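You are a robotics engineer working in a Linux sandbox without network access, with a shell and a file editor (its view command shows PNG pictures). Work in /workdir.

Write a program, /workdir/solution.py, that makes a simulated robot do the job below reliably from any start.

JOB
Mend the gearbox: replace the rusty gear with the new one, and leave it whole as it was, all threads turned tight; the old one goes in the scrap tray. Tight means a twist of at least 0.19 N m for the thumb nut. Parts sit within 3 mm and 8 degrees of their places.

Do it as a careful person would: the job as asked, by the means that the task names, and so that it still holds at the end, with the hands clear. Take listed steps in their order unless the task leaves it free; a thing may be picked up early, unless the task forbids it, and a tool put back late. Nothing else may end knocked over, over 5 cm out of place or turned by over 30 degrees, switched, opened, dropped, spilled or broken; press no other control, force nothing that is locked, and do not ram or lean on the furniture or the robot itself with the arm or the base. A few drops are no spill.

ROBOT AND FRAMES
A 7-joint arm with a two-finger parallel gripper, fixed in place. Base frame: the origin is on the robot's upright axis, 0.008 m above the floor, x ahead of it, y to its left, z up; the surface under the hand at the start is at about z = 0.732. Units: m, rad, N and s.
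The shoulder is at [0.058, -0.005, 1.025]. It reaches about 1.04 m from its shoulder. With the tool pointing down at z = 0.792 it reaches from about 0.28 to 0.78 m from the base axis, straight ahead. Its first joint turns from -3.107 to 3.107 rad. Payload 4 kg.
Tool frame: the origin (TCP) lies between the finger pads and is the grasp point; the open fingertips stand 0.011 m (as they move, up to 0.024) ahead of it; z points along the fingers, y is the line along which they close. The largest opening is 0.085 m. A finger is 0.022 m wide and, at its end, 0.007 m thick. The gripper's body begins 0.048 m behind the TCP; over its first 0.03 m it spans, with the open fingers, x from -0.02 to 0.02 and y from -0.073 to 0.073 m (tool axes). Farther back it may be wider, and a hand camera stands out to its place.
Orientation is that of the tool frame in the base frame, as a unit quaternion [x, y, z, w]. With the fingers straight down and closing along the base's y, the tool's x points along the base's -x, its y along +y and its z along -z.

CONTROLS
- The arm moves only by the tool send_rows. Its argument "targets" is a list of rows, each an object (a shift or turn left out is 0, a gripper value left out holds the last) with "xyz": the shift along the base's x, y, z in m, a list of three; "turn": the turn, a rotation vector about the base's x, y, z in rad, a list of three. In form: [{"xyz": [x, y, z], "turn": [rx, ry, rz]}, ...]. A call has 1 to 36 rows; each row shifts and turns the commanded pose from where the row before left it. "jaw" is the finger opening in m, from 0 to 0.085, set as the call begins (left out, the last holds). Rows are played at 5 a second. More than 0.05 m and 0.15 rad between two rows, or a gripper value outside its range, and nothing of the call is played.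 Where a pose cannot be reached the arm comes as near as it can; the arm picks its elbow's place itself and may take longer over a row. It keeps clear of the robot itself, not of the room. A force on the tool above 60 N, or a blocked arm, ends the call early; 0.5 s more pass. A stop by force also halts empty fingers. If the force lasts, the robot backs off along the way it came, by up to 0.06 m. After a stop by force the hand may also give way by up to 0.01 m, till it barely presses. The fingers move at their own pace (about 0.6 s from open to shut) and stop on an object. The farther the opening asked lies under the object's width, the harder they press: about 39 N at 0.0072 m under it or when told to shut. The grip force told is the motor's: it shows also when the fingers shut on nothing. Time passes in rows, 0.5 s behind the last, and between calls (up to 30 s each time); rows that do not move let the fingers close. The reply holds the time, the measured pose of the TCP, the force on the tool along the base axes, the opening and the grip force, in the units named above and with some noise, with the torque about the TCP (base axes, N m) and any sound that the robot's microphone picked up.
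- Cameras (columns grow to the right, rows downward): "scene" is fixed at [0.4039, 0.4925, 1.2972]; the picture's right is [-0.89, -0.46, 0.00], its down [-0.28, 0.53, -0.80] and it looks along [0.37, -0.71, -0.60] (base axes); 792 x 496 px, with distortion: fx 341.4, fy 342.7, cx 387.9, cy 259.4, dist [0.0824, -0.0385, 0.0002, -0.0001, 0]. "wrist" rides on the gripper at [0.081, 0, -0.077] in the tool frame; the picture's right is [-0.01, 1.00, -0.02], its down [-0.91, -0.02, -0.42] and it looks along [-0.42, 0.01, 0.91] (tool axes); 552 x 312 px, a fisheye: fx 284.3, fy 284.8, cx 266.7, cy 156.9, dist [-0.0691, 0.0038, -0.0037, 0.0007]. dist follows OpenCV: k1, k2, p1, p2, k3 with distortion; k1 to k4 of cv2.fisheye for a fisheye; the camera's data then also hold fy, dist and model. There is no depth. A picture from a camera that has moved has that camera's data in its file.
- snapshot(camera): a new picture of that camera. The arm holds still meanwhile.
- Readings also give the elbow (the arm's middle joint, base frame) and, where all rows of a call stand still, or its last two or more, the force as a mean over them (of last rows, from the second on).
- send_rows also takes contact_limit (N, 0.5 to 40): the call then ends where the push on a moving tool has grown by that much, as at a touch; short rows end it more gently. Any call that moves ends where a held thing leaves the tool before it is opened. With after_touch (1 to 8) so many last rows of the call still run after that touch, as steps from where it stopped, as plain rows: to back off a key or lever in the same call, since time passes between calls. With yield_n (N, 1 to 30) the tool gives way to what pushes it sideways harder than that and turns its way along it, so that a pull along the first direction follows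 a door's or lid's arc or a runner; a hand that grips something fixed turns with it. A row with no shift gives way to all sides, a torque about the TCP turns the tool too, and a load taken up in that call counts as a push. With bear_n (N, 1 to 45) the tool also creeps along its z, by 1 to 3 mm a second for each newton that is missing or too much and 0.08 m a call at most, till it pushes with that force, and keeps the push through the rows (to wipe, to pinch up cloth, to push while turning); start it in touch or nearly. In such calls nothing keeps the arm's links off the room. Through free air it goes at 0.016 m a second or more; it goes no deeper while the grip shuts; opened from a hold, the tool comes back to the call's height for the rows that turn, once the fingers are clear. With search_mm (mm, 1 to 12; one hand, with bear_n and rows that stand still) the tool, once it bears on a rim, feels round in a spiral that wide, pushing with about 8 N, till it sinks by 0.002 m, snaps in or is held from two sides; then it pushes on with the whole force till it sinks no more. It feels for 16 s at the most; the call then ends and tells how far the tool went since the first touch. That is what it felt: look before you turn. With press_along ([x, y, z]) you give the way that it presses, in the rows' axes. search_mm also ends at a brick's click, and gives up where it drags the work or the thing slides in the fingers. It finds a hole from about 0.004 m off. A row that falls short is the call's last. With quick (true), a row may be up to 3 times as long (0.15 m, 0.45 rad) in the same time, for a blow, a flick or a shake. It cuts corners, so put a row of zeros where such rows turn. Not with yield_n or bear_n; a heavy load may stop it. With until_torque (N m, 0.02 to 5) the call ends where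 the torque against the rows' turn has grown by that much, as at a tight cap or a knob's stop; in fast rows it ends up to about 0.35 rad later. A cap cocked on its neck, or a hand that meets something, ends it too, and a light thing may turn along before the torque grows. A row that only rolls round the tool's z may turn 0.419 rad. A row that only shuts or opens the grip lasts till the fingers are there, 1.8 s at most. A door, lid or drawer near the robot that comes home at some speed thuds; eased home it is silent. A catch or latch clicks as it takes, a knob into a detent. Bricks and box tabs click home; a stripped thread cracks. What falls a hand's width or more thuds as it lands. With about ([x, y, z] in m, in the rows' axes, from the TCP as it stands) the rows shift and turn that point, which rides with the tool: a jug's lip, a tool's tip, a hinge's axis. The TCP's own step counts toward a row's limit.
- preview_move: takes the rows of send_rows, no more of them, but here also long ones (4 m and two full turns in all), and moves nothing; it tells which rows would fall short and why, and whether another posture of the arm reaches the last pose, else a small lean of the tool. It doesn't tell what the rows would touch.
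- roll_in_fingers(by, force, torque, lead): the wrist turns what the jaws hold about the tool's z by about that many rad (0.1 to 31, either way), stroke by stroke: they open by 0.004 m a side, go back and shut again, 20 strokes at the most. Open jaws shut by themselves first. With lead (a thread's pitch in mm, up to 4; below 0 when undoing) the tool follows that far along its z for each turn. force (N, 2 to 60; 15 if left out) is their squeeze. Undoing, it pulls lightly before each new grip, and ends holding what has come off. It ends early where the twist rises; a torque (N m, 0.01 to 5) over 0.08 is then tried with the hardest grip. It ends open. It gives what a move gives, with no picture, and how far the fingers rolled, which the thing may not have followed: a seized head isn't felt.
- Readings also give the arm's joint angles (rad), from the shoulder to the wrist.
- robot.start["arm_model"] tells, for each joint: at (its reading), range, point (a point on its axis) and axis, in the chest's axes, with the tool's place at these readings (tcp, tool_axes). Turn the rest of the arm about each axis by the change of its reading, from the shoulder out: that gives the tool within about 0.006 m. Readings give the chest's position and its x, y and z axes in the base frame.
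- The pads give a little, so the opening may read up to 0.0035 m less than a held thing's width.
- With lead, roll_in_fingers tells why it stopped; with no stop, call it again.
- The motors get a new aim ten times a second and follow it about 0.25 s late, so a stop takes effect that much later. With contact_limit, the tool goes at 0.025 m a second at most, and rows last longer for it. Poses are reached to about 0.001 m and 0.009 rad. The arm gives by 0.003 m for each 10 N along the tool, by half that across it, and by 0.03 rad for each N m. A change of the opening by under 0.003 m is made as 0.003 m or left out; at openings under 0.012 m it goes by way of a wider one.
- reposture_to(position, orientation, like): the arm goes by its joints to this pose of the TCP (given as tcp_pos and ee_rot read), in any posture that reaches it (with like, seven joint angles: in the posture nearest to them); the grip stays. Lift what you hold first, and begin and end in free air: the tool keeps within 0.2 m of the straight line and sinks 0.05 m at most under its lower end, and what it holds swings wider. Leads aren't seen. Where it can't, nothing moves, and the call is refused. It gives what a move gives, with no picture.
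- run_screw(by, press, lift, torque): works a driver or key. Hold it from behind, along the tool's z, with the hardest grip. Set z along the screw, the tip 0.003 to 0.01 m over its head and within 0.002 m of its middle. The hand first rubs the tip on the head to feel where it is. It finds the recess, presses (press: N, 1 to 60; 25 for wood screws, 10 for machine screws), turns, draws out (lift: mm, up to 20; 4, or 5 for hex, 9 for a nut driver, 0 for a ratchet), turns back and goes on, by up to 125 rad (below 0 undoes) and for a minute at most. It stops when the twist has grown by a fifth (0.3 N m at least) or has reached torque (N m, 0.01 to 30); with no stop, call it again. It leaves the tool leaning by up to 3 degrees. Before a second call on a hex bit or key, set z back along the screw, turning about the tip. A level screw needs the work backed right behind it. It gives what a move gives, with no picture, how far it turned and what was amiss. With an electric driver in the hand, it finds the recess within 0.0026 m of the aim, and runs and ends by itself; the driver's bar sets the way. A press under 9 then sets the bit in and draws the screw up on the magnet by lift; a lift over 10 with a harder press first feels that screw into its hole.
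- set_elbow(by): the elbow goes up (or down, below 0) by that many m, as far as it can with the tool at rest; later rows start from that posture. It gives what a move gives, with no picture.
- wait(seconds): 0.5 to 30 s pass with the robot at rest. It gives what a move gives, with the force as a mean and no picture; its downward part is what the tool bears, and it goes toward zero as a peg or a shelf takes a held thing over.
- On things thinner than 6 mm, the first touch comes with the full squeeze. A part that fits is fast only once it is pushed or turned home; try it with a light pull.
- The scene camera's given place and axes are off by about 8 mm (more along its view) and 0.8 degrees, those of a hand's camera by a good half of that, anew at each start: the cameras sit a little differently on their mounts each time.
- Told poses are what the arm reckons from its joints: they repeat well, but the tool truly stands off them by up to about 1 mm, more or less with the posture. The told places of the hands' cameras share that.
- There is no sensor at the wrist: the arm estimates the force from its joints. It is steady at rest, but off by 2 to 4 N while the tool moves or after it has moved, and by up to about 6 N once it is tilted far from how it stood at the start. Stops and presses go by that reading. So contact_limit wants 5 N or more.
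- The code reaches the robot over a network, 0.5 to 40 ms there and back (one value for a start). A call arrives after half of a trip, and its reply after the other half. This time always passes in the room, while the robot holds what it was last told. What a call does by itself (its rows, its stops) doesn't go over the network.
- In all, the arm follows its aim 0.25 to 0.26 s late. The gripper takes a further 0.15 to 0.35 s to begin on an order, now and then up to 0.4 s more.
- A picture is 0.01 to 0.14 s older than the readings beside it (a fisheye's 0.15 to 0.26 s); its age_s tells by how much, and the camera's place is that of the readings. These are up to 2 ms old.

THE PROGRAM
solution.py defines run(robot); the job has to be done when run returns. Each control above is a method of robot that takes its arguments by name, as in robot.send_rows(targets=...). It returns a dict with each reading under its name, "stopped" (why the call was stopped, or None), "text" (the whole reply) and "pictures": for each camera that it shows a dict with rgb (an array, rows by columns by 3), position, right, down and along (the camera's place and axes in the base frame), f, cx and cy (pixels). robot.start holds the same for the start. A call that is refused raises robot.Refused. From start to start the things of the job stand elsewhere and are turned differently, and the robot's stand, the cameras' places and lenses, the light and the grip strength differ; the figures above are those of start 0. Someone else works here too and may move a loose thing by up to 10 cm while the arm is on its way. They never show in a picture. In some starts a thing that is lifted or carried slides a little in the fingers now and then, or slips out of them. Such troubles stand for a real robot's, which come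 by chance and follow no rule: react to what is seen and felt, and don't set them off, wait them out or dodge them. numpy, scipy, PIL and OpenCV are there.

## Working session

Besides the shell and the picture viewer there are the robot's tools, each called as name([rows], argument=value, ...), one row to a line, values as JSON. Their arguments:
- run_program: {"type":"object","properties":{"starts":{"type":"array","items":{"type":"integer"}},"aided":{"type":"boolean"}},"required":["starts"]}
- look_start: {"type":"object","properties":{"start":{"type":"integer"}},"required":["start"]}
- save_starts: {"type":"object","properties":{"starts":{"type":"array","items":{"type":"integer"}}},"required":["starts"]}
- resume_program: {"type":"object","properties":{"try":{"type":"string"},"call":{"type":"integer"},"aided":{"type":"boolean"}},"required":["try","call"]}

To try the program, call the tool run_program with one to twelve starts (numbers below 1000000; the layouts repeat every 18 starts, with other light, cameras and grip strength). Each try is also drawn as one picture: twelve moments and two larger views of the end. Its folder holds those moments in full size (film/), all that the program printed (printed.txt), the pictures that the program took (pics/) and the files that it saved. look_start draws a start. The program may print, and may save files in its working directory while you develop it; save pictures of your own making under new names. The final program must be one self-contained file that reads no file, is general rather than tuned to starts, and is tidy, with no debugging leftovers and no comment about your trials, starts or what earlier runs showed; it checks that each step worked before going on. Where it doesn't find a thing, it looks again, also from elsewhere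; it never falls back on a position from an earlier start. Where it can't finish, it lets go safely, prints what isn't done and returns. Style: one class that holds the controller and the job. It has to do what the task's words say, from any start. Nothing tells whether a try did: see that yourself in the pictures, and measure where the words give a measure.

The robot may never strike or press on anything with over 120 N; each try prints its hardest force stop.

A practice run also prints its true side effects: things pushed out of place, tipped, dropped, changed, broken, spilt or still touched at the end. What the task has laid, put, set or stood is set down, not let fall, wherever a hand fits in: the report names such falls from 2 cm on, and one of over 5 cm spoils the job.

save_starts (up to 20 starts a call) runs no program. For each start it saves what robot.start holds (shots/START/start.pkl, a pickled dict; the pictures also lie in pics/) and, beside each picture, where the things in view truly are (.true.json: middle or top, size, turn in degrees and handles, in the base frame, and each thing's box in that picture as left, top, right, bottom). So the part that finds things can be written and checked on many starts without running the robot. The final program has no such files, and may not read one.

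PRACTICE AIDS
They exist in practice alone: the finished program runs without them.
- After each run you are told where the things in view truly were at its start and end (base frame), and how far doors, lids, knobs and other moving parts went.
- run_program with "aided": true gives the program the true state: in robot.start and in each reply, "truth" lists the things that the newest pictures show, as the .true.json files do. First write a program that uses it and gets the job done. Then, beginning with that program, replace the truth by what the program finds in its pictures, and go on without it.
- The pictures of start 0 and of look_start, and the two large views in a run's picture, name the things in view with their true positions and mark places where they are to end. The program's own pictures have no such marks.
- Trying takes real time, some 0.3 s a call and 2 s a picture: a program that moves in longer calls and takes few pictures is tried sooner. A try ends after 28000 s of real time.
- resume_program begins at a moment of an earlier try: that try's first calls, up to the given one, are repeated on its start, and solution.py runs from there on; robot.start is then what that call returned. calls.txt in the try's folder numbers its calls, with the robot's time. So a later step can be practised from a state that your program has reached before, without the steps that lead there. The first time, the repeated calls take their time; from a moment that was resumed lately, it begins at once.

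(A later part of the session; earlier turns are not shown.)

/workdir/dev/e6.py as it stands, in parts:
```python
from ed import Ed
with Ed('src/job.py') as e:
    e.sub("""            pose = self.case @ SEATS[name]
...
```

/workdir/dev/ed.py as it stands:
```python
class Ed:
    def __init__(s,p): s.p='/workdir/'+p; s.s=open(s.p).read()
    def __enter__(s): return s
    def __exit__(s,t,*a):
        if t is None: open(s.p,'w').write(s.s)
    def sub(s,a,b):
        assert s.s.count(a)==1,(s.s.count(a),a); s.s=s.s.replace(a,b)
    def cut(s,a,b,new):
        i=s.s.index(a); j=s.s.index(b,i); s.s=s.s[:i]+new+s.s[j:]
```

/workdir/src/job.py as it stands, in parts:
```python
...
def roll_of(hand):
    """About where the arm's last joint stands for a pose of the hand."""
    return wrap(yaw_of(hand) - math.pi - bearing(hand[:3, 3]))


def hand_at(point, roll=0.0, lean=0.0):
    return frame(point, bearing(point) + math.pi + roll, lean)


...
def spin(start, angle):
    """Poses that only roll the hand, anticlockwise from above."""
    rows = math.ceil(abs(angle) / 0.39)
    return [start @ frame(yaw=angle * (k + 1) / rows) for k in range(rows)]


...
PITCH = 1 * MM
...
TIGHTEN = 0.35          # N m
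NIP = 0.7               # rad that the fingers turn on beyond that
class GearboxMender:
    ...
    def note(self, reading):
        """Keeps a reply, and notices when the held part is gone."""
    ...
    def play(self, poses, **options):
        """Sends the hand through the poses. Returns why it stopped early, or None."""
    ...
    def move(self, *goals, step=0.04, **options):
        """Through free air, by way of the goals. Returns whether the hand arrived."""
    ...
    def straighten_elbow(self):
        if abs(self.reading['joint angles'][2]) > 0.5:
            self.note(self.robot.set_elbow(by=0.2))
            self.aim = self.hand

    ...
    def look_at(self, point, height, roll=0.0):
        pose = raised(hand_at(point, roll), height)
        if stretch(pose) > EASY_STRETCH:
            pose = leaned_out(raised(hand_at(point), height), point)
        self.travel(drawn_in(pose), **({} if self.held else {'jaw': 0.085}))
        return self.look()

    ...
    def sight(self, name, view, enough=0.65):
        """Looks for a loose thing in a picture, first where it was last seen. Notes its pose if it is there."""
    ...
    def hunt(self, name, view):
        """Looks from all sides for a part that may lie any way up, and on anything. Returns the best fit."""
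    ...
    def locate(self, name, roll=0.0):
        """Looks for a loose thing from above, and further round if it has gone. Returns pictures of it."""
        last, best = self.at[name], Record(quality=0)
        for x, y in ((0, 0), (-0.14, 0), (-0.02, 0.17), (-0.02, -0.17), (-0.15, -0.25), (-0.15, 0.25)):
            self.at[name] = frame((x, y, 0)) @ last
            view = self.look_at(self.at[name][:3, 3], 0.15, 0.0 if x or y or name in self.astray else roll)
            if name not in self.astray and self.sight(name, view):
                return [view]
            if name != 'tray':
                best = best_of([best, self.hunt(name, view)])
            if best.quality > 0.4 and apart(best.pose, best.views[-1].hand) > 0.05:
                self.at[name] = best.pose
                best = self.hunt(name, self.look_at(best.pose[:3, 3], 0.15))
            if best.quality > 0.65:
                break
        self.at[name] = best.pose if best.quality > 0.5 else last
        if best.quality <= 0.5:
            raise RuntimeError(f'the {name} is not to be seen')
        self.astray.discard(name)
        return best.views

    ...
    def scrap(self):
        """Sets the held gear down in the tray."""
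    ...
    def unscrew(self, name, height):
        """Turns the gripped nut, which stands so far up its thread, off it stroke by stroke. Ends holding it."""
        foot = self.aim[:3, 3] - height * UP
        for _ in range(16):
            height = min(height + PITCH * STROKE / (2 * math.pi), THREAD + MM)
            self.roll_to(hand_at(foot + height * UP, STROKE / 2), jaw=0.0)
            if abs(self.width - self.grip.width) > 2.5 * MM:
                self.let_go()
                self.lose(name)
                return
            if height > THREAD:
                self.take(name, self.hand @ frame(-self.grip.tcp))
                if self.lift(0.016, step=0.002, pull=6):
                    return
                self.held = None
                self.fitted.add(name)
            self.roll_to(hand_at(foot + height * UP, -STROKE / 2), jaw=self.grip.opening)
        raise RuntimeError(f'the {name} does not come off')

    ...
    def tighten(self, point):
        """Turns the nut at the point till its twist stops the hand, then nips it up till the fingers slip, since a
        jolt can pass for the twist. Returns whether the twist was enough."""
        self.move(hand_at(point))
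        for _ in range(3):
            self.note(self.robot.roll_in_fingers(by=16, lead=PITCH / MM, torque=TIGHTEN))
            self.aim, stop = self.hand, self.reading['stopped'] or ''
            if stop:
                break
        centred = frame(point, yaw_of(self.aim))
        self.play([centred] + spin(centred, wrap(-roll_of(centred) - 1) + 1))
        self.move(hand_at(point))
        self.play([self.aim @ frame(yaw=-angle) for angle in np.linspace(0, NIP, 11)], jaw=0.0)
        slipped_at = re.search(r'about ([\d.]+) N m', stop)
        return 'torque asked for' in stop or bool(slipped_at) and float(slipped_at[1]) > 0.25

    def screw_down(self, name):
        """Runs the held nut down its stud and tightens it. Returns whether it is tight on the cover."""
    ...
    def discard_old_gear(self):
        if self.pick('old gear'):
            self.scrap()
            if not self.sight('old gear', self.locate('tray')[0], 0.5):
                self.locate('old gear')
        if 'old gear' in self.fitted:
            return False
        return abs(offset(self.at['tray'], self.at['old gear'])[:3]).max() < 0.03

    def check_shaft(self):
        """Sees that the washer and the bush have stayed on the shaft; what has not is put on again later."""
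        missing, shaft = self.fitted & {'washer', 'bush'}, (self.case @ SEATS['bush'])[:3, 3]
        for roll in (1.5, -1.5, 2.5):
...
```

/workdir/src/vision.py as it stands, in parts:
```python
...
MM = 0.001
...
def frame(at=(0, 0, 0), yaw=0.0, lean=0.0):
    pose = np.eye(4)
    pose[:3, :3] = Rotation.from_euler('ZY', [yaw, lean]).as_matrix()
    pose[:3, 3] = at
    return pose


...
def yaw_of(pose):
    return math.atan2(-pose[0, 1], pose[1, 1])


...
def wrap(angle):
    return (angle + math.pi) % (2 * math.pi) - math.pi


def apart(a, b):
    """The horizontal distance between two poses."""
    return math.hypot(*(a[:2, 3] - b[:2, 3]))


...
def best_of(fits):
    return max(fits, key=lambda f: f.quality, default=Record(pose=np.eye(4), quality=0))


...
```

```bash
cd /workdir; sed -n 647,830p runs/047_start118/log.txt | grep -v ' fit \|snap' | cut -c1-190 | sed 's/  */ /g' | head -120
```

```text
[246 659] PLAN second nut 36 roll 0.0 tilt 0.0 pinch [-0.0, -0.0, -16.5]
[247 662] send 9 {'jaw': 0.036000000000000004} p [433.4, 27.3, 794.6] aimerr [-0.6, -0.4, 0.1] f [-0.2, -0.9, 0.2] tz -0.01 w 0.0364 j3,7 -0.48 -0.504 
[249 664] send 5 {} p [433.9, 27.3, 786.8] aimerr [0.1, -0.3, -0.4] f [0.8, -1.2, -0.9] tz 0.11 w 0.0364 j3,7 -0.463 -0.517 
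[250 666] send 9 {'contact_limit': 6} p [433.7, 27.8, 766.9] aimerr [-0.1, 0.2, -0.3] f [-0.5, -0.4, 0.9] tz 0.04 w 0.0364 j3,7 -0.431 -0.567 
[251 668] send 1 {'jaw': 0.0} p [433.8, 27.9, 766.9] aimerr [0.0, 0.3, -0.3] f [-0.5, -0.2, 0.9] tz 0.05 w 0.0256 j3,7 -0.431 -0.567 
[251 668] >lift [] second nut
[252 670] send 11 {'contact_limit': 9} p [433.9, 28.0, 794.8] aimerr [0.1, 0.4, -0.4] f [0.2, -0.4, -0.7] tz -0.16 w 0.0256 j3,7 -0.492 -0.515 
[252 670] <lift True
[252 670] <pick True
[252 670] >held_square [] second nut
[252 670] <held_square True
[252 670] >insert [] second nut
[253 674] send 17 {} p [603.4, 57.0, 833.6] aimerr [0.5, 0.1, -0.0] f [1.3, -0.9, -0.3] tz -0.07 w 0.0256 j3,7 -0.532 -0.34 
[254 675] set_ 0 {'by': 0.2} p [603.4, 57.1, 833.9] aimerr [0.4, 0.2, 0.3] f [0.3, -1.2, -0.9] tz 0.03 w 0.0256 j3,7 -0.284 -0.182 out of reach, approached as far as the arm can: row 1
[255 675] >see_held [] second nut
[255 675] in hand [-0.3, 0.4, 0.3, -0.0, -0.0, 131.3]
[255 675] <see_held True
[255 675] >held_square [] second nut
[255 675] <held_square True
[256 677] send 5 {} p [602.1, 58.0, 831.0] aimerr [-0.4, 0.2, 0.4] f [0.7, -0.4, -0.7] tz 0.14 w 0.0256 j3,7 -0.284 -0.185 
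[257 679] send 9 {'contact_limit': 6} p [603.0, 57.4, 818.7] aimerr [0.5, -0.4, 2.6] f [1.6, -0.3, 0.8] tz 0.09 w 0.0256 j3,7 -0.281 -0.185 stopped in row 8: TOUCH
[257 679] <insert True
[257 679] >screw_down ['second nut'] 
[258 682] send 8 {} p [603.5, 57.7, 818.6] aimerr [1.0, -0.1, 1.4] f [4.1, -2.0, 2.3] tz 0.07 w 0.0256 j3,7 0.955 -1.7 
[259 687] send 14 {'jaw': 0.036000000000000004} p [602.9, 57.4, 819.7] aimerr [0.4, -0.4, 1.5] f [-0.3, 0.3, 0.1] tz 0.03 w 0.0364 j3,7 -1.094 1.627 
[260 688] send 1 {} p [602.4, 57.3, 819.1] aimerr [-0.1, -0.5, 0.9] f [0.8, 0.1, 0.2] tz -0.03 w 0.0364 j3,7 -1.091 1.623 
[260 688] >nut_height ['second nut'] 
[261 688] height 6.19
[262 689] send 5 {} p [603.3, 57.9, 819.2] aimerr [-0.1, 0.2, 0.8] f [0.2, -0.4, -0.2] tz -0.04 w 0.0364 j3,7 -1.091 1.625 
[263 694] send 14 {'jaw': 0.0} p [603.1, 57.0, 818.6] aimerr [-0.3, -0.7, 1.7] f [-2.5, -1.2, 1.1] tz 0.05 w 0.0259 j3,7 1.126 -1.621 
[264 699] send 14 {'jaw': 0.036000000000000004} p [603.3, 57.1, 818.4] aimerr [-0.1, -0.6, 0.5] f [-0.3, 0.7, -0.5] tz -0.09 w 0.0356 j3,7 -1.138 1.595 
[265 700] send 1 {} p [603.1, 57.7, 818.5] aimerr [-0.3, -0.0, 0.6] f [-0.3, 0.7, -0.3] tz -0.08 w 0.0356 j3,7 -1.136 1.593 
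[265 700] >nut_height ['second nut'] 
[266 700] height 5.47
[267 702] send 5 {} p [602.9, 57.6, 817.4] aimerr [-0.5, -0.1, -0.1] f [-0.2, -0.6, -0.1] tz -0.03 w 0.0356 j3,7 -1.136 1.592 
[268 706] send 14 {'jaw': 0.0} p [603.1, 57.4, 816.5] aimerr [-0.3, -0.3, 0.5] f [-0.3, -1.3, -0.2] tz -0.06 w 0.0259 j3,7 1.176 -1.587 
[269 711] send 14 {'jaw': 0.036000000000000004} p [603.7, 57.1, 817.6] aimerr [0.3, -0.6, 0.6] f [-0.3, 0.0, 0.0] tz 0.04 w 0.0356 j3,7 -0.92 1.709 
[270 712] send 1 {} p [603.2, 57.6, 817.3] aimerr [-0.2, -0.1, 0.3] f [0.7, 0.2, 0.7] tz 0.07 w 0.0356 j3,7 -0.916 1.705 
[270 712] >nut_height ['second nut'] 
[271 712] height 4.72
[272 714] send 5 {} p [603.1, 57.7, 817.2] aimerr [-0.2, 0.0, 0.5] f [0.6, 0.0, 0.6] tz 0.07 w 0.0356 j3,7 -0.916 1.705 
[273 719] send 14 {'jaw': 0.0} p [603.2, 57.3, 816.4] aimerr [-0.1, -0.4, 1.2] f [-1.3, -1.2, 4.1] tz 0.03 w 0.0252 j3,7 1.07 -1.637 
[274 724] send 14 {'jaw': 0.036000000000000004} p [603.7, 56.8, 816.8] aimerr [0.4, -0.9, 0.6] f [-1.3, -0.7, 0.3] tz -0.06 w 0.0364 j3,7 -1.138 1.599 
[275 724] send 1 {} p [603.2, 57.5, 816.9] aimerr [-0.1, -0.2, 0.7] f [-0.6, -1.0, -0.9] tz -0.04 w 0.0364 j3,7 -1.134 1.599 
[275 724] >nut_height ['second nut'] 
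[276 724] height 3.97
[277 726] send 5 {} p [603.2, 57.6, 816.9] aimerr [0.0, -0.0, 0.9] f [-0.7, -1.2, -0.8] tz -0.08 w 0.0364 j3,7 -1.134 1.599 
[278 731] send 14 {'jaw': 0.0} p [603.2, 57.2, 816.0] aimerr [0.0, -0.4, 1.5] f [-2.5, 0.7, 1.5] tz -0.19 w 0.0252 j3,7 1.182 -1.581 
[279 736] send 14 {'jaw': 0.036000000000000004} p [603.0, 58.1, 815.5] aimerr [-0.2, 0.5, -0.0] f [0.3, -0.6, 0.6] tz -0.02 w 0.0364 j3,7 -0.946 1.689 
[280 738] send 1 {} p [603.7, 57.4, 815.8] aimerr [0.5, -0.2, 0.3] f [0.4, -0.5, -0.3] tz -0.08 w 0.0364 j3,7 -0.946 1.693 
[280 738] >nut_height ['second nut'] 
[281 738] height 3.24
[282 739] send 5 {} p [604.2, 56.6, 815.6] aimerr [0.4, -0.1, 0.1] f [-0.8, -0.6, -0.2] tz -0.04 w 0.0364 j3,7 -0.946 1.695 
[283 744] send 14 {'jaw': 0.0} p [604.0, 58.2, 815.1] aimerr [0.2, 1.5, 1.1] f [-1.4, 1.2, 0.9] tz 0.02 w 0.0256 j3,7 0.955 -1.689 
[284 750] send 14 {'jaw': 0.036000000000000004} p [603.4, 58.2, 815.2] aimerr [-0.4, 1.5, 0.2] f [-0.2, -0.9, -0.7] tz -0.12 w 0.0364 j3,7 -1.08 1.618 
[285 751] send 1 {} p [604.3, 57.0, 815.3] aimerr [0.5, 0.3, 0.3] f [0.3, -0.8, 0.0] tz -0.18 w 0.0364 j3,7 -1.08 1.621 
[285 751] >nut_height ['second nut'] 
[286 751] height 2.45
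[287 753] send 5 {} p [603.6, 58.0, 815.3] aimerr [0.4, 0.6, 0.9] f [0.5, 0.1, 0.4] tz -0.08 w 0.0364 j3,7 -1.08 1.618 
[288 758] send 14 {'jaw': 0.0} p [603.2, 57.1, 813.6] aimerr [-0.0, -0.3, 0.7] f [-0.9, -0.9, 1.5] tz -0.02 w 0.0259 j3,7 0.929 -1.709 
[289 763] send 14 {'jaw': 0.036000000000000004} p [603.4, 56.8, 814.6] aimerr [0.2, -0.6, 0.7] f [0.8, -1.9, 1.9] tz 0.04 w 0.0356 j3,7 -0.942 1.696 
[290 764] send 1 {} p [603.4, 57.3, 814.0] aimerr [0.2, -0.1, 0.1] f [1.7, -1.0, 1.7] tz 0.0 w 0.0356 j3,7 -0.939 1.693 
[290 764] >nut_height ['second nut'] 
[291 764] height 1.7
[292 765] send 5 {} p [603.5, 57.3, 814.2] aimerr [0.2, -0.4, 0.5] f [1.7, -0.8, 1.5] tz -0.02 w 0.0356 j3,7 -0.939 1.693 
[293 770] send 14 {'jaw': 0.0} p [603.0, 56.6, 813.0] aimerr [-0.3, -1.1, 0.8] f [-0.2, -4.0, 3.3] tz -0.09 w 0.0256 j3,7 1.019 -1.665 
[294 776] send 14 {'jaw': 0.036000000000000004} p [603.1, 57.0, 812.9] aimerr [-0.2, -0.7, -0.3] f [-0.3, -0.5, 0.6] tz 0.01 w 0.0364 j3,7 -1.105 1.613 
[295 776] send 1 {} p [603.1, 57.9, 813.1] aimerr [-0.2, 0.2, -0.1] f [-0.4, -0.4, 0.7] tz 0.03 w 0.0364 j3,7 -1.103 1.611 
[295 776] >nut_height ['second nut'] 
[296 776] height 1.04
[297 778] send 5 {} p [603.1, 57.9, 813.1] aimerr [-0.1, 0.2, 0.0] f [-0.6, -0.4, 0.7] tz 0.02 w 0.0364 j3,7 -1.103 1.611 
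[298 782] send 20 {} p [603.9, 57.5, 813.1] aimerr [0.7, -0.2, 0.0] f [-0.7, 0.0, 0.1] tz -0.04 w 0.0364 j3,7 -0.628 -0.428 
[299 859] roll 0 {'by': 16, 'lead': 1.0, 'torque': 0.35} p [603.9, 56.8, 813.0] aimerr [0.5, -0.8, -0.1] f [0.0, -1.2, 0.9] tz -0.11 w 0.0392 j3,7 1.632 -3.081 fingers rolled: 4.555 strok
[300 892] roll 0 {'by': 16, 'lead': 1.0, 'torque': 0.35} p [603.9, 56.8, 813.2] aimerr [0.0, 0.0, 0.2] f [0.3, -1.3, 0.8] tz 0.05 w 0.0252 j3,7 1.648 -3.081 fingers rolled: 0.035 strokes:
[301 896] send 12 {} p [602.7, 57.3, 813.9] aimerr [-0.5, -0.4, 0.8] f [-4.4, 1.5, -0.2] tz -0.13 w 0.0252 j3,7 -0.569 -0.382 
[302 897] send 1 {} p [602.7, 57.3, 813.9] aimerr [-0.5, -0.4, 0.8] f [-4.4, 1.5, -0.4] tz -0.11 w 0.0252 j3,7 -0.569 -0.382 
[303 899] send 11 {'jaw': 0.0} p [603.0, 57.6, 813.8] aimerr [-0.1, -0.0, 0.6] f [-1.2, 2.6, -0.4] tz -0.04 w 0.0252 j3,7 -0.384 -0.946 
[304 900] send 1 {'jaw': 0.036000000000000004} p [603.8, 57.1, 813.6] aimerr [0.7, -0.5, 0.4] f [-0.1, 0.5, -0.4] tz -0.03 w 0.0364 j3,7 -0.377 -0.955 
[305 902] send 6 {} p [603.7, 56.8, 843.5] aimerr [0.6, -0.8, 0.3] f [-0.1, -0.9, -0.3] tz -0.19 w 0.0364 j3,7 -0.41 -0.955 
[305 902] <screw_down False
[305 902] <put_on False
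[306 904] send 6 {} p [603.6, 56.4, 873.3] aimerr [0.4, -1.0, 0.0] f [-0.6, 0.4, -0.9] tz -0.19 w 0.0364 j3,7 -0.419 -0.937 
[306 904] >follow_case [] 
[307 905] send 5 {'jaw': 0.085} p [554.1, 97.7, 929.3] aimerr [0.3, -0.4, 0.4] f [0.8, 0.8, -0.1] tz -0.07 w 0.0853 j3,7 -0.389 -1.192 
[309 910] send 18 {'jaw': 0.085} p [554.2, 97.7, 929.0] aimerr [0.4, -0.4, 0.1] f [0.4, 0.0, -1.2] tz -0.1 w 0.0853 j3,7 -0.888 0.527 
[310 910] >put_on ['second nut'] 
[310 910] >pick ['second nut'] 
[310 910] >locate ['second nut'] 
[311 914] send 11 {'jaw': 0.085} p [603.0, 57.1, 934.4] aimerr [0.2, 0.2, -0.3] f [0.4, -1.2, -0.3] tz -0.12 w 0.0853 j3,7 -0.632 -0.309 
[312 914] >hunt ['second nut'] 
[313 918] send 18 {} p [603.5, 56.7, 897.9] aimerr [0.7, -0.2, -1.0] f [0.2, 0.1, 0.0] tz -0.14 w 0.0853 j3,7 -0.099 -2.042 
[315 925] send 32 {} p [603.1, 56.9, 898.5] aimerr [0.3, -0.0, -0.4] f [0.6, -0.3, -0.4] tz -0.08 w 0.0853 j3,7 -1.065 1.429 
[316 925] HUNT second nut 0.95 [603.3, 57.4, 794.0] tilt 0 [([0.504, 0.139, 0.793], 0), ([0.603, 0.057, 0.793], 0)]
[316 925] >reach_for ['second nut'] 
[316 925] >grip_on ['second nut'] 
[317 937] send 36 {'jaw': 0.036000000000000004} p [603.5, 57.3, 839.1] aimerr [0.6, -0.3, -0.8] f [0.1, 0.4, -0.8] tz 0.17 w 0.0356 j3,7 0.005 -2.295 
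[318 938] send 2 {'jaw': 0.036000000000000004} p [603.5, 57.4, 837.9] aimerr [0.6, -0.2, -1.8] f [0.5, -0.7, -0.4] tz 0.09 w 0.0356 j3,7 0.005 -2.295 
[320 940] send 5 {} p [603.0, 56.9, 833.1] aimerr [-0.2, -0.7, 0.7] f [0.5, -0.3, 0.6] tz -0.08 w 0.0356 j3,7 0.005 -2.293 
[321 942] send 10 {'contact_limit': 6} p [603.1, 57.2, 812.8] aimerr [-0.1, -0.4, 0.4] f [0.4, 0.3, 0.8] tz 0.12 w 0.0356 j3,7 0.009 -2.292 
[322 943] send 1 {'jaw': 0.0} p [603.3, 57.1, 812.9] aimerr [0.1, -0.5, 0.5] f [1.0, -0.2, 0.7] tz 0.0 w 0.0252 j3,7 0.009 -2.292 
[322 943] >unscrew ['second nut'] 
[323 948] send 14 {'jaw': 0.0} p [602.6, 57.7, 814.0] aimerr [-0.6, 0.1, 0.9] f [0.3, 1.1, -0.5] tz -0.07 w 0.0252 j3,7 -1.302 1.52 
[324 953] send 13 {'jaw': 0.036000000000000004} p [602.8, 57.3, 814.8] aimerr [-0.4, -0.3, 1.7] f [0.2, 0.3, 0.1] tz -0.11 w 0.036 j3,7 0.974 -1.672 
[325 958] send 14 {'jaw': 0.0} p [603.1, 57.4, 814.7] aimerr [-0.1, -0.2, 0.9] f [1.3, 1.2, 0.8] tz -0.02 w 0.0256 j3,7 -1.037 1.646 
[326 962] send 13 {'jaw': 0.036000000000000004} p [602.4, 57.7, 815.1] aimerr [-0.8, 0.1, 1.3] f [-0.5, 0.5, -0.2] tz -0.11 w 0.0364 j3,7 1.115 -1.611 
[327 967] send 14 {'jaw': 0.0} p [602.7, 57.7, 815.9] aimerr [-0.5, 0.1, 1.3] f [-1.0, 1.3, -0.7] tz -0.05 w 0.0259 j3,7 -0.956 1.689 
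[328 972] send 13 {'jaw': 0.036000000000000004} p [602.5, 57.8, 816.0] aimerr [-0.7, 0.2, 1.4] f [-0.1, -1.6, -1.0] tz -0.15 w 0.0356 j3,7 1.196 -1.574 
[329 977] send 14 {'jaw': 0.0} p [602.8, 57.6, 815.8] aimerr [-0.4, 0.0, 0.5] f [-0.4, 1.3, 0.4] tz -0.06 w 0.0259 j3,7 -1.121 1.6 
[330 982] send 13 {'jaw': 0.036000000000000004} p [602.8, 57.0, 816.1] aimerr [-0.4, -0.6, 0.8] f [1.0, -0.4, 0.4] tz 0.0 w 0.0356 j3,7 1.004 -1.662 
[331 987] send 14 {'jaw': 0.0} p [602.5, 57.6, 816.9] aimerr [-0.7, 0.0, 0.9] f [-1.0, 2.3, -0.2] tz -0.12 w 0.0256 j3,7 -1.145 1.599 
[332 991] send 13 {'jaw': 0.036000000000000004} p [603.1, 57.7, 817.4] aimerr [-0.1, 0.1, 1.4] f [0.4, 0.3, -1.2] tz -0.15 w 0.0364 j3,7 1.147 -1.602 
[333 996] send 14 {'jaw': 0.0} p [603.2, 57.1, 817.7] aimerr [0.0, -0.5, 0.9] f [0.9, 1.7, 0.6] tz 0.03 w 0.0252 j3,7 -1.063 1.635 
[334 1001] send 13 {'jaw': 0.036000000000000004} p [603.0, 57.5, 817.7] aimerr [-0.2, -0.1, 0.9] f [-0.6, -0.1, -0.1] tz -0.19 w 0.0364 j3,7 0.949 -1.689 
[335 1006] send 14 {'jaw': 0.0} p [603.1, 57.7, 818.4] aimerr [-0.1, 0.1, 0.9] f [-1.0, 1.0, -1.2] tz -0.01 w 0.0256 j3,7 -1.091 1.627 
[336 1011] send 13 {'jaw': 0.036000000000000004} p [602.7, 57.6, 818.2] aimerr [-0.5, 0.0, 0.7] f [-0.4, 0.0, 0.3] tz -0.09 w 0.0364 j3,7 1.121 -1.602 
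[337 1016] send 14 {'jaw': 0.0} p [602.7, 57.5, 818.6] aimerr [-0.5, -0.1, 0.4] f [-1.0, 2.0, 0.0] tz -0.08 w 0.0259 j3,7 -0.927 1.703 
[337 1016] >lift [] second nut
[338 1019] send 12 {'contact_limit': 6} p [602.7, 57.3, 834.7] aimerr [-0.5, -0.3, 0.5] f [0.2, 0.4, -0.5] tz -0.21 w 0.0259 j3,7 -0.935 1.714 
[338 1019] <lift True
[338 1019] <pick True
```

```bash
cd /workdir; sed -n 295,306p runs/047_start118/calls.txt | cut -c1-400; grep -h ' roll 0' runs/04[0-7]_*/log.txt | grep -v 'torque asked' | cut -c1-260 | sed 's/  */ /g' | head -20; grep -h ' roll 0' runs/04[0-7]_*/log.txt | wc -l; cat dev/tail.py
```

```text
295 776.4 s send_rows
296 776.4 s snapshot
297 778.0 s send_rows
298 782.5 s send_rows
299 859.0 s roll_in_fingers
300 892.2 s roll_in_fingers
301 896.0 s send_rows
302 896.7 s send_rows
303 899.4 s send_rows
304 900.5 s send_rows
305 902.2 s send_rows
306 903.9 s send_rows
[288 1384] roll 0 {'by': 3, 'lead': 1.0, 'torque': 0.6} p [632.8, 122.4, 804.8] aimerr [1.9, -0.7, 0.3] f [-2.7, -1.0, 0.6] tz -0.03 w 0.0384 j3,7 0.539 -2.655 fingers rolled: 3.002 strokes: 2
[579 1776] roll 0 {'by': 3, 'lead': 1.0, 'torque': 0.6} p [756.4, 101.5, 803.9] aimerr [-0.6, 0.5, -0.6] f [-1.6, -1.7, 0.7] tz -0.12 w 0.039 j3,7 -0.18 -0.962 fingers rolled: 3.002 strokes: 3
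[155 451] PLAN new gear 38 roll 0.36 tilt 0.42 pinch [3.0, -0.0, -22.0]
[157 460] PLAN new gear 38 roll 0.35 tilt 0.42 pinch [3.0, 0.0, -22.0]
[271 728] PLAN first nut 36 roll 0.0 tilt 0.0 pinch [0.0, -0.0, -16.5]
[326 901] roll 0 {'by': 3, 'lead': 1.0, 'torque': 0.8} p [565.1, 259.4, 814.7] aimerr [0.2, -0.2, 0.3] f [-2.5, 0.3, -1.5] tz 0.02 w 0.0389 j3,7 0.602 -2.609 fingers rolled: 3.002 strokes: 2
[331 909] PLAN second nut 36 roll 0.0 tilt 0.0 pinch [-0.0, -0.0, -16.5]
[391 1093] roll 0 {'by': 3, 'lead': 1.0, 'torque': 0.8} p [692.8, 261.9, 811.8] aimerr [1.5, 0.1, -1.0] f [-1.5, -0.7, 0.4] tz 0.02 w 0.0389 j3,7 -0.106 -0.941 fingers rolled: 3.002 strokes: 3
[205 565] PLAN first nut 36 roll 0.0 tilt 0.0 pinch [-0.0, -0.0, -16.5]
[260 739] roll 0 {'by': 3, 'lead': 1.0, 'torque': 0.8} p [614.8, 75.9, 817.6] aimerr [2.6, 1.0, -0.3] f [-0.2, 0.1, -0.6] tz 0.08 w 0.0384 j3,7 0.639 -2.587 fingers rolled: 3.002 strokes: 2
[265 747] PLAN second nut 36 roll 0.0 tilt 0.0 pinch [0.0, 0.0, -16.5]
[325 947] roll 0 {'by': 3, 'lead': 1.0, 'torque': 0.8} p [719.7, 3.1, 816.9] aimerr [0.7, -1.5, -0.5] f [0.0, 1.2, 1.5] tz 0.15 w 0.0384 j3,7 0.014 -0.888 fingers rolled: 3.002 strokes: 3
[301 856] roll 0 {'by': 3, 'lead': 1.0, 'torque': 0.8} p [560.6, -8.6, 819.6] aimerr [1.5, -0.5, 0.6] f [0.2, 1.4, 1.4] tz 0.16 w 0.0379 j3,7 0.74 -2.47 fingers rolled: 3.002 strokes: 2
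[306 864] PLAN second nut 36 roll 0.0 tilt 0.0 pinch [-0.0, -0.0, -16.5]
[371 1063] roll 0 {'by': 3, 'lead': 1.0, 'torque': 0.8} p [664.4, -84.8, 818.4] aimerr [2.5, -0.6, 0.1] f [-0.2, 0.4, 1.3] tz 0.06 w 0.0384 j3,7 0.574 -2.679 fingers rolled: 3.002 strokes: 2
[234 660] PLAN cover 48 roll 0.73 tilt 0.0 pinch [-0.0, 0.0, -19.5]
[236 666] PLAN cover 48 roll 0.73 tilt 0.0 pinch [-0.0, 0.0, -19.5]
[251 695] PLAN first nut 36 roll 0.0 tilt 0.0 pinch [0.0, 0.0, -16.5]
[306 867] roll 0 {'by': 3, 'lead': 1.0, 'torque': 0.8} p [654.5, 78.7, 814.4] aimerr [-0.5, -0.0, 0.2] f [0.5, 1.8, 0.2] tz -0.05 w 0.0384 j3,7 0.613 -2.648 fingers rolled: 3.002 strokes: 2
[361 1072] roll 0 {'by': 3, 'lead': 1.0, 'torque': 0.8} p [664.6, -48.8, 813.7] aimerr [0.7, -0.3, 0.3] f [2.2, 0.7, -1.0] tz 0.0 w 0.0391 j3,7 0.648 -2.628 fingers rolled: 3.002 strokes: 2
245


# ======================= development harness =======================
import pickle, time, traceback, functools
LOG = []; RECS = []; G = Record(calls=0, t=0, truth={}, m=None, depth=0)
def dbg(*a):
    LOG.append(f'[{G.calls} {G.t:.0f}] ' + ' '.join(str(x) for x in a))
def r1(a, n=1): return np.round(a, n).tolist()
def six(o): return r1(np.r_[o[:3] * 1e3, np.degrees(o[3:])])
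class Proxy:
    def __init__(self, robot): self._r = robot; self.start = robot.start; self.Refused = robot.Refused
    def __getattr__(self, name):
        f = getattr(self._r, name)
        def call(**kw):
            r = f(**kw); G.calls += 1; G.t = r.get('t', G.t)
            if r.get('truth'):
                G.truth = [t for t in r['truth'] if 'centre' in t and 'foot_top_z' in t]
            if name == 'snapshot':
                m = G.m
                RECS.append(dict(tag=G.stack[-1] if G.stack else '', call=G.calls, pic=r['pictures']['wrist'], truth=r.get('truth'), held=m.held, in_hand=m.in_hand, fitted=set(m.fitted), at=dict(m.at), case=m.case, mount=m.mount,
                                 **{k: m.reading.get(k) for k in ('t', 'tcp_pos', 'ee_rot', 'grip_width', 'joint angles')}))
                dbg('  snap', len(RECS) - 1)
            else:
                o = {k: v for k, v in kw.items() if k not in ('targets', 'position', 'orientation', 'like')}
                extra = [l for l in r['text'].split('\n') if not l.startswith(('t:', 'tcp', 'ee_', 'contact_f', 'wrist_t', 'grip_w', 'grasp', 'joint', 'elbow', 'chest', 'mean f'))]
                dbg('  ', name[:4], len(kw.get('targets', ())), o, 'p', r1(np.array(r['tcp_pos']) * 1e3), 'aimerr', r1((np.array(r['tcp_pos']) - G.m.aim[:3, 3]) * 1e3), 'f', r['contact_force'], 'tz', r['wrist_torque'][2], 'w', r['grip_width'], 'j3,7', r['joint angles'][2], r['joint angles'][6], ' '.join(extra)[:330].replace("the force on the tool changed by as much as was asked; the commanded pose now lies on the row's line, as far along as the tool got", 'TOUCH'))
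            return r
        return call
G.stack = []
_fit = fit
NAMES = {id(v): k for k, v in dict(OPEN=OPEN_CASE, SHUT=SHUT_CASE, COVER=COVER, NUT=NUT, ROD=ROD, GEAR=GEAR, TRAY=TRAY, RUSTY=RUSTY_GEAR, WASHER=WASHER, BUSH=BUSH).items()}
def fit(part, views, mount, anchor, *a, **k):
    f = _fit(part, views, mount, anchor, *a, **k)
    if G.stack[-1:] not in (['find_case'], ['hunt']): dbg('     fit', NAMES.get(id(part)), len(views), 'q', round(f.quality, 2), 'd', six(offset(anchor, f.pose)), 'at', r1(f.pose[:3, 3] * 1e3))
    return f
def TRUE(name):
    key = {'old gear': 'rusty', 'new gear': 'new'}.get(name, name.split()[-1])
    return [(t['centre'], t['tilt']) for t in G.truth if key in t['name'] or key == 'new' and t['name'] == 'gear']
def traced(name):
    f = getattr(GearboxMender, name)
    @functools.wraps(f)
    def g(self, *a, **k):
        dbg(' ' * len(G.stack) + '>' + name, [x for x in a if isinstance(x, str)], self.held or ''); G.stack.append(name)
        try: out = f(self, *a, **k)
        except Exception as e:
            dbg('!' + name, repr(e)); raise
        finally: G.stack.pop()
        if name == 'see_held': dbg('   in hand', six(offset(frame(-THINGS[self.held].pinches[0].tcp), self.in_hand)))
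        if name == 'find_case' and out: dbg('   case', r1(self.case[:3, 3] * 1e3), round(math.degrees(yaw_of(self.case)), 1), 'mount', six(offset(np.eye(4), self.mount)), [(t['centre'], t['foot_top_z'], t['yaw']) for t in G.truth if t['name'] == 'gear case'])
        if name == 'hunt': dbg('   HUNT', a[0], round(out.quality, 2), r1(placed(out.pose, THINGS[a[0]].hull.mean(0)) * 1e3), 'tilt', round(math.degrees(tilt_of(out.pose))), TRUE(a[0]))
        if name == 'bush_clings': dbg('   ', TRUE('bush'))
        if name == 'grip_on' and out[0] is not None and a[0] not in self.fitted: dbg('   PLAN', a[0], round(out[0].opening * 1e3), 'roll', round(roll_of(out[1]), 2), 'tilt', round(tilt_of(out[1]), 2), 'pinch', r1(placed(np.linalg.inv(out[1]) @ self.at[a[0]], out[0].at) * 1e3))
        if name == 'nut_height': dbg('   height', round(out[0] * 1e3, 2))
        if isinstance(out, (bool, np.bool_)): dbg('   <' + name, out)
        if name in ('park', 'scrap', 'is_seated', 'screw_down'): flush()
        return out
    setattr(GearboxMender, name, g)
for _n in TRACE:
    if hasattr(GearboxMender, _n): traced(_n)
def flush():
    open('log.txt', 'w').write('\n'.join(LOG) + '\n')
def run(robot):
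    t0 = time.time()
    G.m = GearboxMender(Proxy(robot))
    try: MAIN(G.m)
    except Exception: print(traceback.format_exc()[-900:]); dbg(traceback.format_exc())
    flush(); pickle.dump(RECS, open('recs.pkl', 'wb')); print('sim', G.t, 'real', round(time.time() - t0), 'calls', G.calls)
```

```bash
cd /workdir/dev; cp ../src/job.py job_047.py; python3 - <<'E'
from ed import Ed
with Ed('src/job.py') as e:
    e.sub('''        self.move(hand_at(point))
        for _ in range(3):
            self.note(self.robot.roll_in_fingers(by=16, lead=PITCH / MM, torque=TIGHTEN))
            self.aim, stop = self.hand, self.reading['stopped'] or ''
            if stop:
                break
        centred = frame(point, yaw_of(self.aim))
        self.play([centred] + spin(centred, wrap(-roll_of(centred) - 1) + 1))
        self.move(hand_at(point))
        self.play([self.aim @ frame(yaw=-angle) for angle in np.linspace(0, NIP, 11)], jaw=0.0)
        slipped_at = re.search(r'about ([\\d.]+) N m', stop)
        return 'torque asked for' in stop or bool(slipped_at) and float(slipped_at[1]) > 0.25
''','''        self.move(hand_at(point))
        for _ in range(4):
            self.straighten_elbow()
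            self.note(self.robot.roll_in_fingers(by=16, lead=PITCH / MM, torque=TIGHTEN))
            self.aim, stop = self.hand, self.reading['stopped'] or ''
            centred = frame(point, yaw_of(self.aim))
            self.play([self.aim, centred] + spin(centred, wrap(-roll_of(centred) - 1) + 1), jaw=0.039)
            self.move(hand_at(point))
            slipped_at = re.search(r'about ([\\d.]+) N m', stop)
            if 'torque asked for' in stop or slipped_at and float(slipped_at[1]) > 0.25:
                self.play([self.aim @ frame(yaw=-angle) for angle in np.linspace(0, NIP, 11)], jaw=0.0)
                return True
        return False
''')
    e.sub('''            self.scrap()
            if not self.sight('old gear', self.locate('tray')[0], 0.5):
                self.locate('old gear')
''','''            self.scrap()
            in_tray = np.linalg.inv(self.at['tray']) @ self.at['old gear']
            try:
                view = self.locate('tray')[0]
                self.at['old gear'] = self.at['tray'] @ in_tray
                if not self.sight('old gear', view, 0.5):
                    self.locate('old gear')
            except RuntimeError as trouble:
                print(f'{trouble}, but the old gear was felt to rest in the tray')
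''')
    e.sub('''            if name != 'tray':
                best = best_of([best, self.hunt(name, view)])
            if best.quality > 0.4 and apart(best.pose, best.views[-1].hand) > 0.05:
                self.at[name] = best.pose
                best = self.hunt(name, self.look_at(best.pose[:3, 3], 0.15))
            if best.quality > 0.65:
''','''            found = best if name == 'tray' else self.hunt(name, view)
            if found.quality > max(0.4, best.quality) and apart(found.pose, found.views[-1].hand) > 0.05:
                self.at[name] = found.pose
                found = self.hunt(name, self.look_at(found.pose[:3, 3], 0.15))
            best = best_of([best, found])
            if best.quality > 0.65:
''')
E
cd ..; awk 'length>120' src/*.py; grep -h "^\[[0-9 ]*\]    roll 0 {'by': 16" -B1 runs/04[0-7]_*/log.txt | grep -o 'j3,7 [-0-9.]* [-0-9.]*\|rolled.*strokes: [0-9]*' | paste - - - | sort -k2 -g | awk '{print $2,$3,"->",$5,$6,$8,$10}' | awk 'NR<25 || NR%6==0'
```

```text
-0.703 -0.466 -> -0.058 -0.81 3.822 4
-0.702 -0.469 -> -0.066 -0.822 3.7 4
-0.698 -0.394 -> -0.112 -1.122 8.29 5
-0.696 -0.463 -> 0.223 -1.625 4.835 6
-0.693 -0.375 -> -0.182 -1.148 4.171 5
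-0.682 -0.463 -> 0.049 -0.887 7.749 5
-0.681 -0.536 -> 0.454 -2.159 3.002 3
-0.675 -0.38 -> -0.11 -1.031 7.854 5
-0.66 -0.424 -> 0.002 -1.127 8.029 5
-0.644 -0.276 -> -0.096 -1.101 7.959 5
-0.632 -0.319 -> -0.11 -1.044 7.854 5
-0.632 -0.435 -> 0.778 -2.904 16.005 6
-0.6 -0.194 -> -0.504 0.424 3.473 4
-0.585 -0.326 -> 0.079 -0.887 13.474 8
-0.583 -0.422 -> 0.065 -0.976 8.203 5
-0.559 -0.403 -> 0.63 -2.608 12.322 6
-0.541 -0.311 -> -0.031 -1.065 8.29 5
-0.511 -0.405 -> 0.075 -0.719 7.924 5
-0.501 -0.342 -> 0.049 -0.874 7.749 5
-0.497 -0.161 -> -0.443 0.469 3.473 4
-0.482 -0.377 -> 0.536 -1.885 12.409 6
-0.48 -0.326 -> -0.047 -0.798 3.822 5
-0.456 -0.164 -> -0.272 -0.469 3.019 4
-0.44 -0.185 -> 0.061 -1.459 5.568 6
-0.375 -0.216 -> 0.033 -0.902 7.871 5
0.028 -0.265 -> 5.76 strokes: j3,7 -0.709
0.192 strokes: -> j3,7 -0.396 j3,7 -0.581
0.384 strokes: -> j3,7 -0.661 j3,7 -1.065
1.571 strokes: -> j3,7 -0.675 j3,7 -0.377
3.351 strokes: -> j3,7 -0.667 j3,7 -1.307
3.508 strokes: -> j3,7 -0.424 j3,7 -0.915
4.189 strokes: -> j3,7 -0.546 j3,7 -1.271
7.854 strokes: -> j3,7 -0.595 j3,7 -0.892
7.959 strokes: -> j3,7 -0.403 j3,7 -0.951
8.029 strokes: -> j3,7 -0.867 j3,7 -0.525
9.966 strokes: -> j3,7 0.752 j3,7 0.525
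12.776 strokes: -> j3,7 -0.436 j3,7 -0.469
```

```bash
cd /workdir/dev; python3 - <<'E'
from ed import Ed
with Ed('src/job.py') as e:
    e.sub('''            self.straighten_elbow()
            self.note(self.robot.roll_in''','''            self.note(self.robot.roll_in''')
    e.sub("jaw=0.039)", "jaw=self.grip.opening)")
E
cd ..; awk 'length>120' src/*.py; cat dev/build.sh; dev/build.sh dev; python3 -c "import solution"; tail -5 solution.py
```

```text
#!/bin/bash
# usage: build.sh final | build.sh dev [main-snippet-file]
cd /workdir
cat src/vision.py src/job.py > solution.py
if [ "$1" != final ]; then
  echo "
TRACE = 'find_case sight locate see_held reach_for pick park scrap insert is_seated unscrew nut_height screw_down take_off put_on held_square hunt bush_clings draw_off_shaft check_shaft grip_on discard_old_gear follow_case lift unfold'.split()
def MAIN(m): m.mend()" >> solution.py
  [ -n "$2" ] && cat "$2" >> solution.py
  cat dev/tail.py >> solution.py
fi
python3 -m py_compile solution.py && python3 -m pyflakes solution.py 2>/dev/null | head
    t0 = time.time()
    G.m = GearboxMender(Proxy(robot))
    try: MAIN(G.m)
    except Exception: print(traceback.format_exc()[-900:]); dbg(traceback.format_exc())
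    flush(); pickle.dump(RECS, open('recs.pkl', 'wb')); print('sim', G.t, 'real', round(time.time() - t0), 'calls', G.calls)
```

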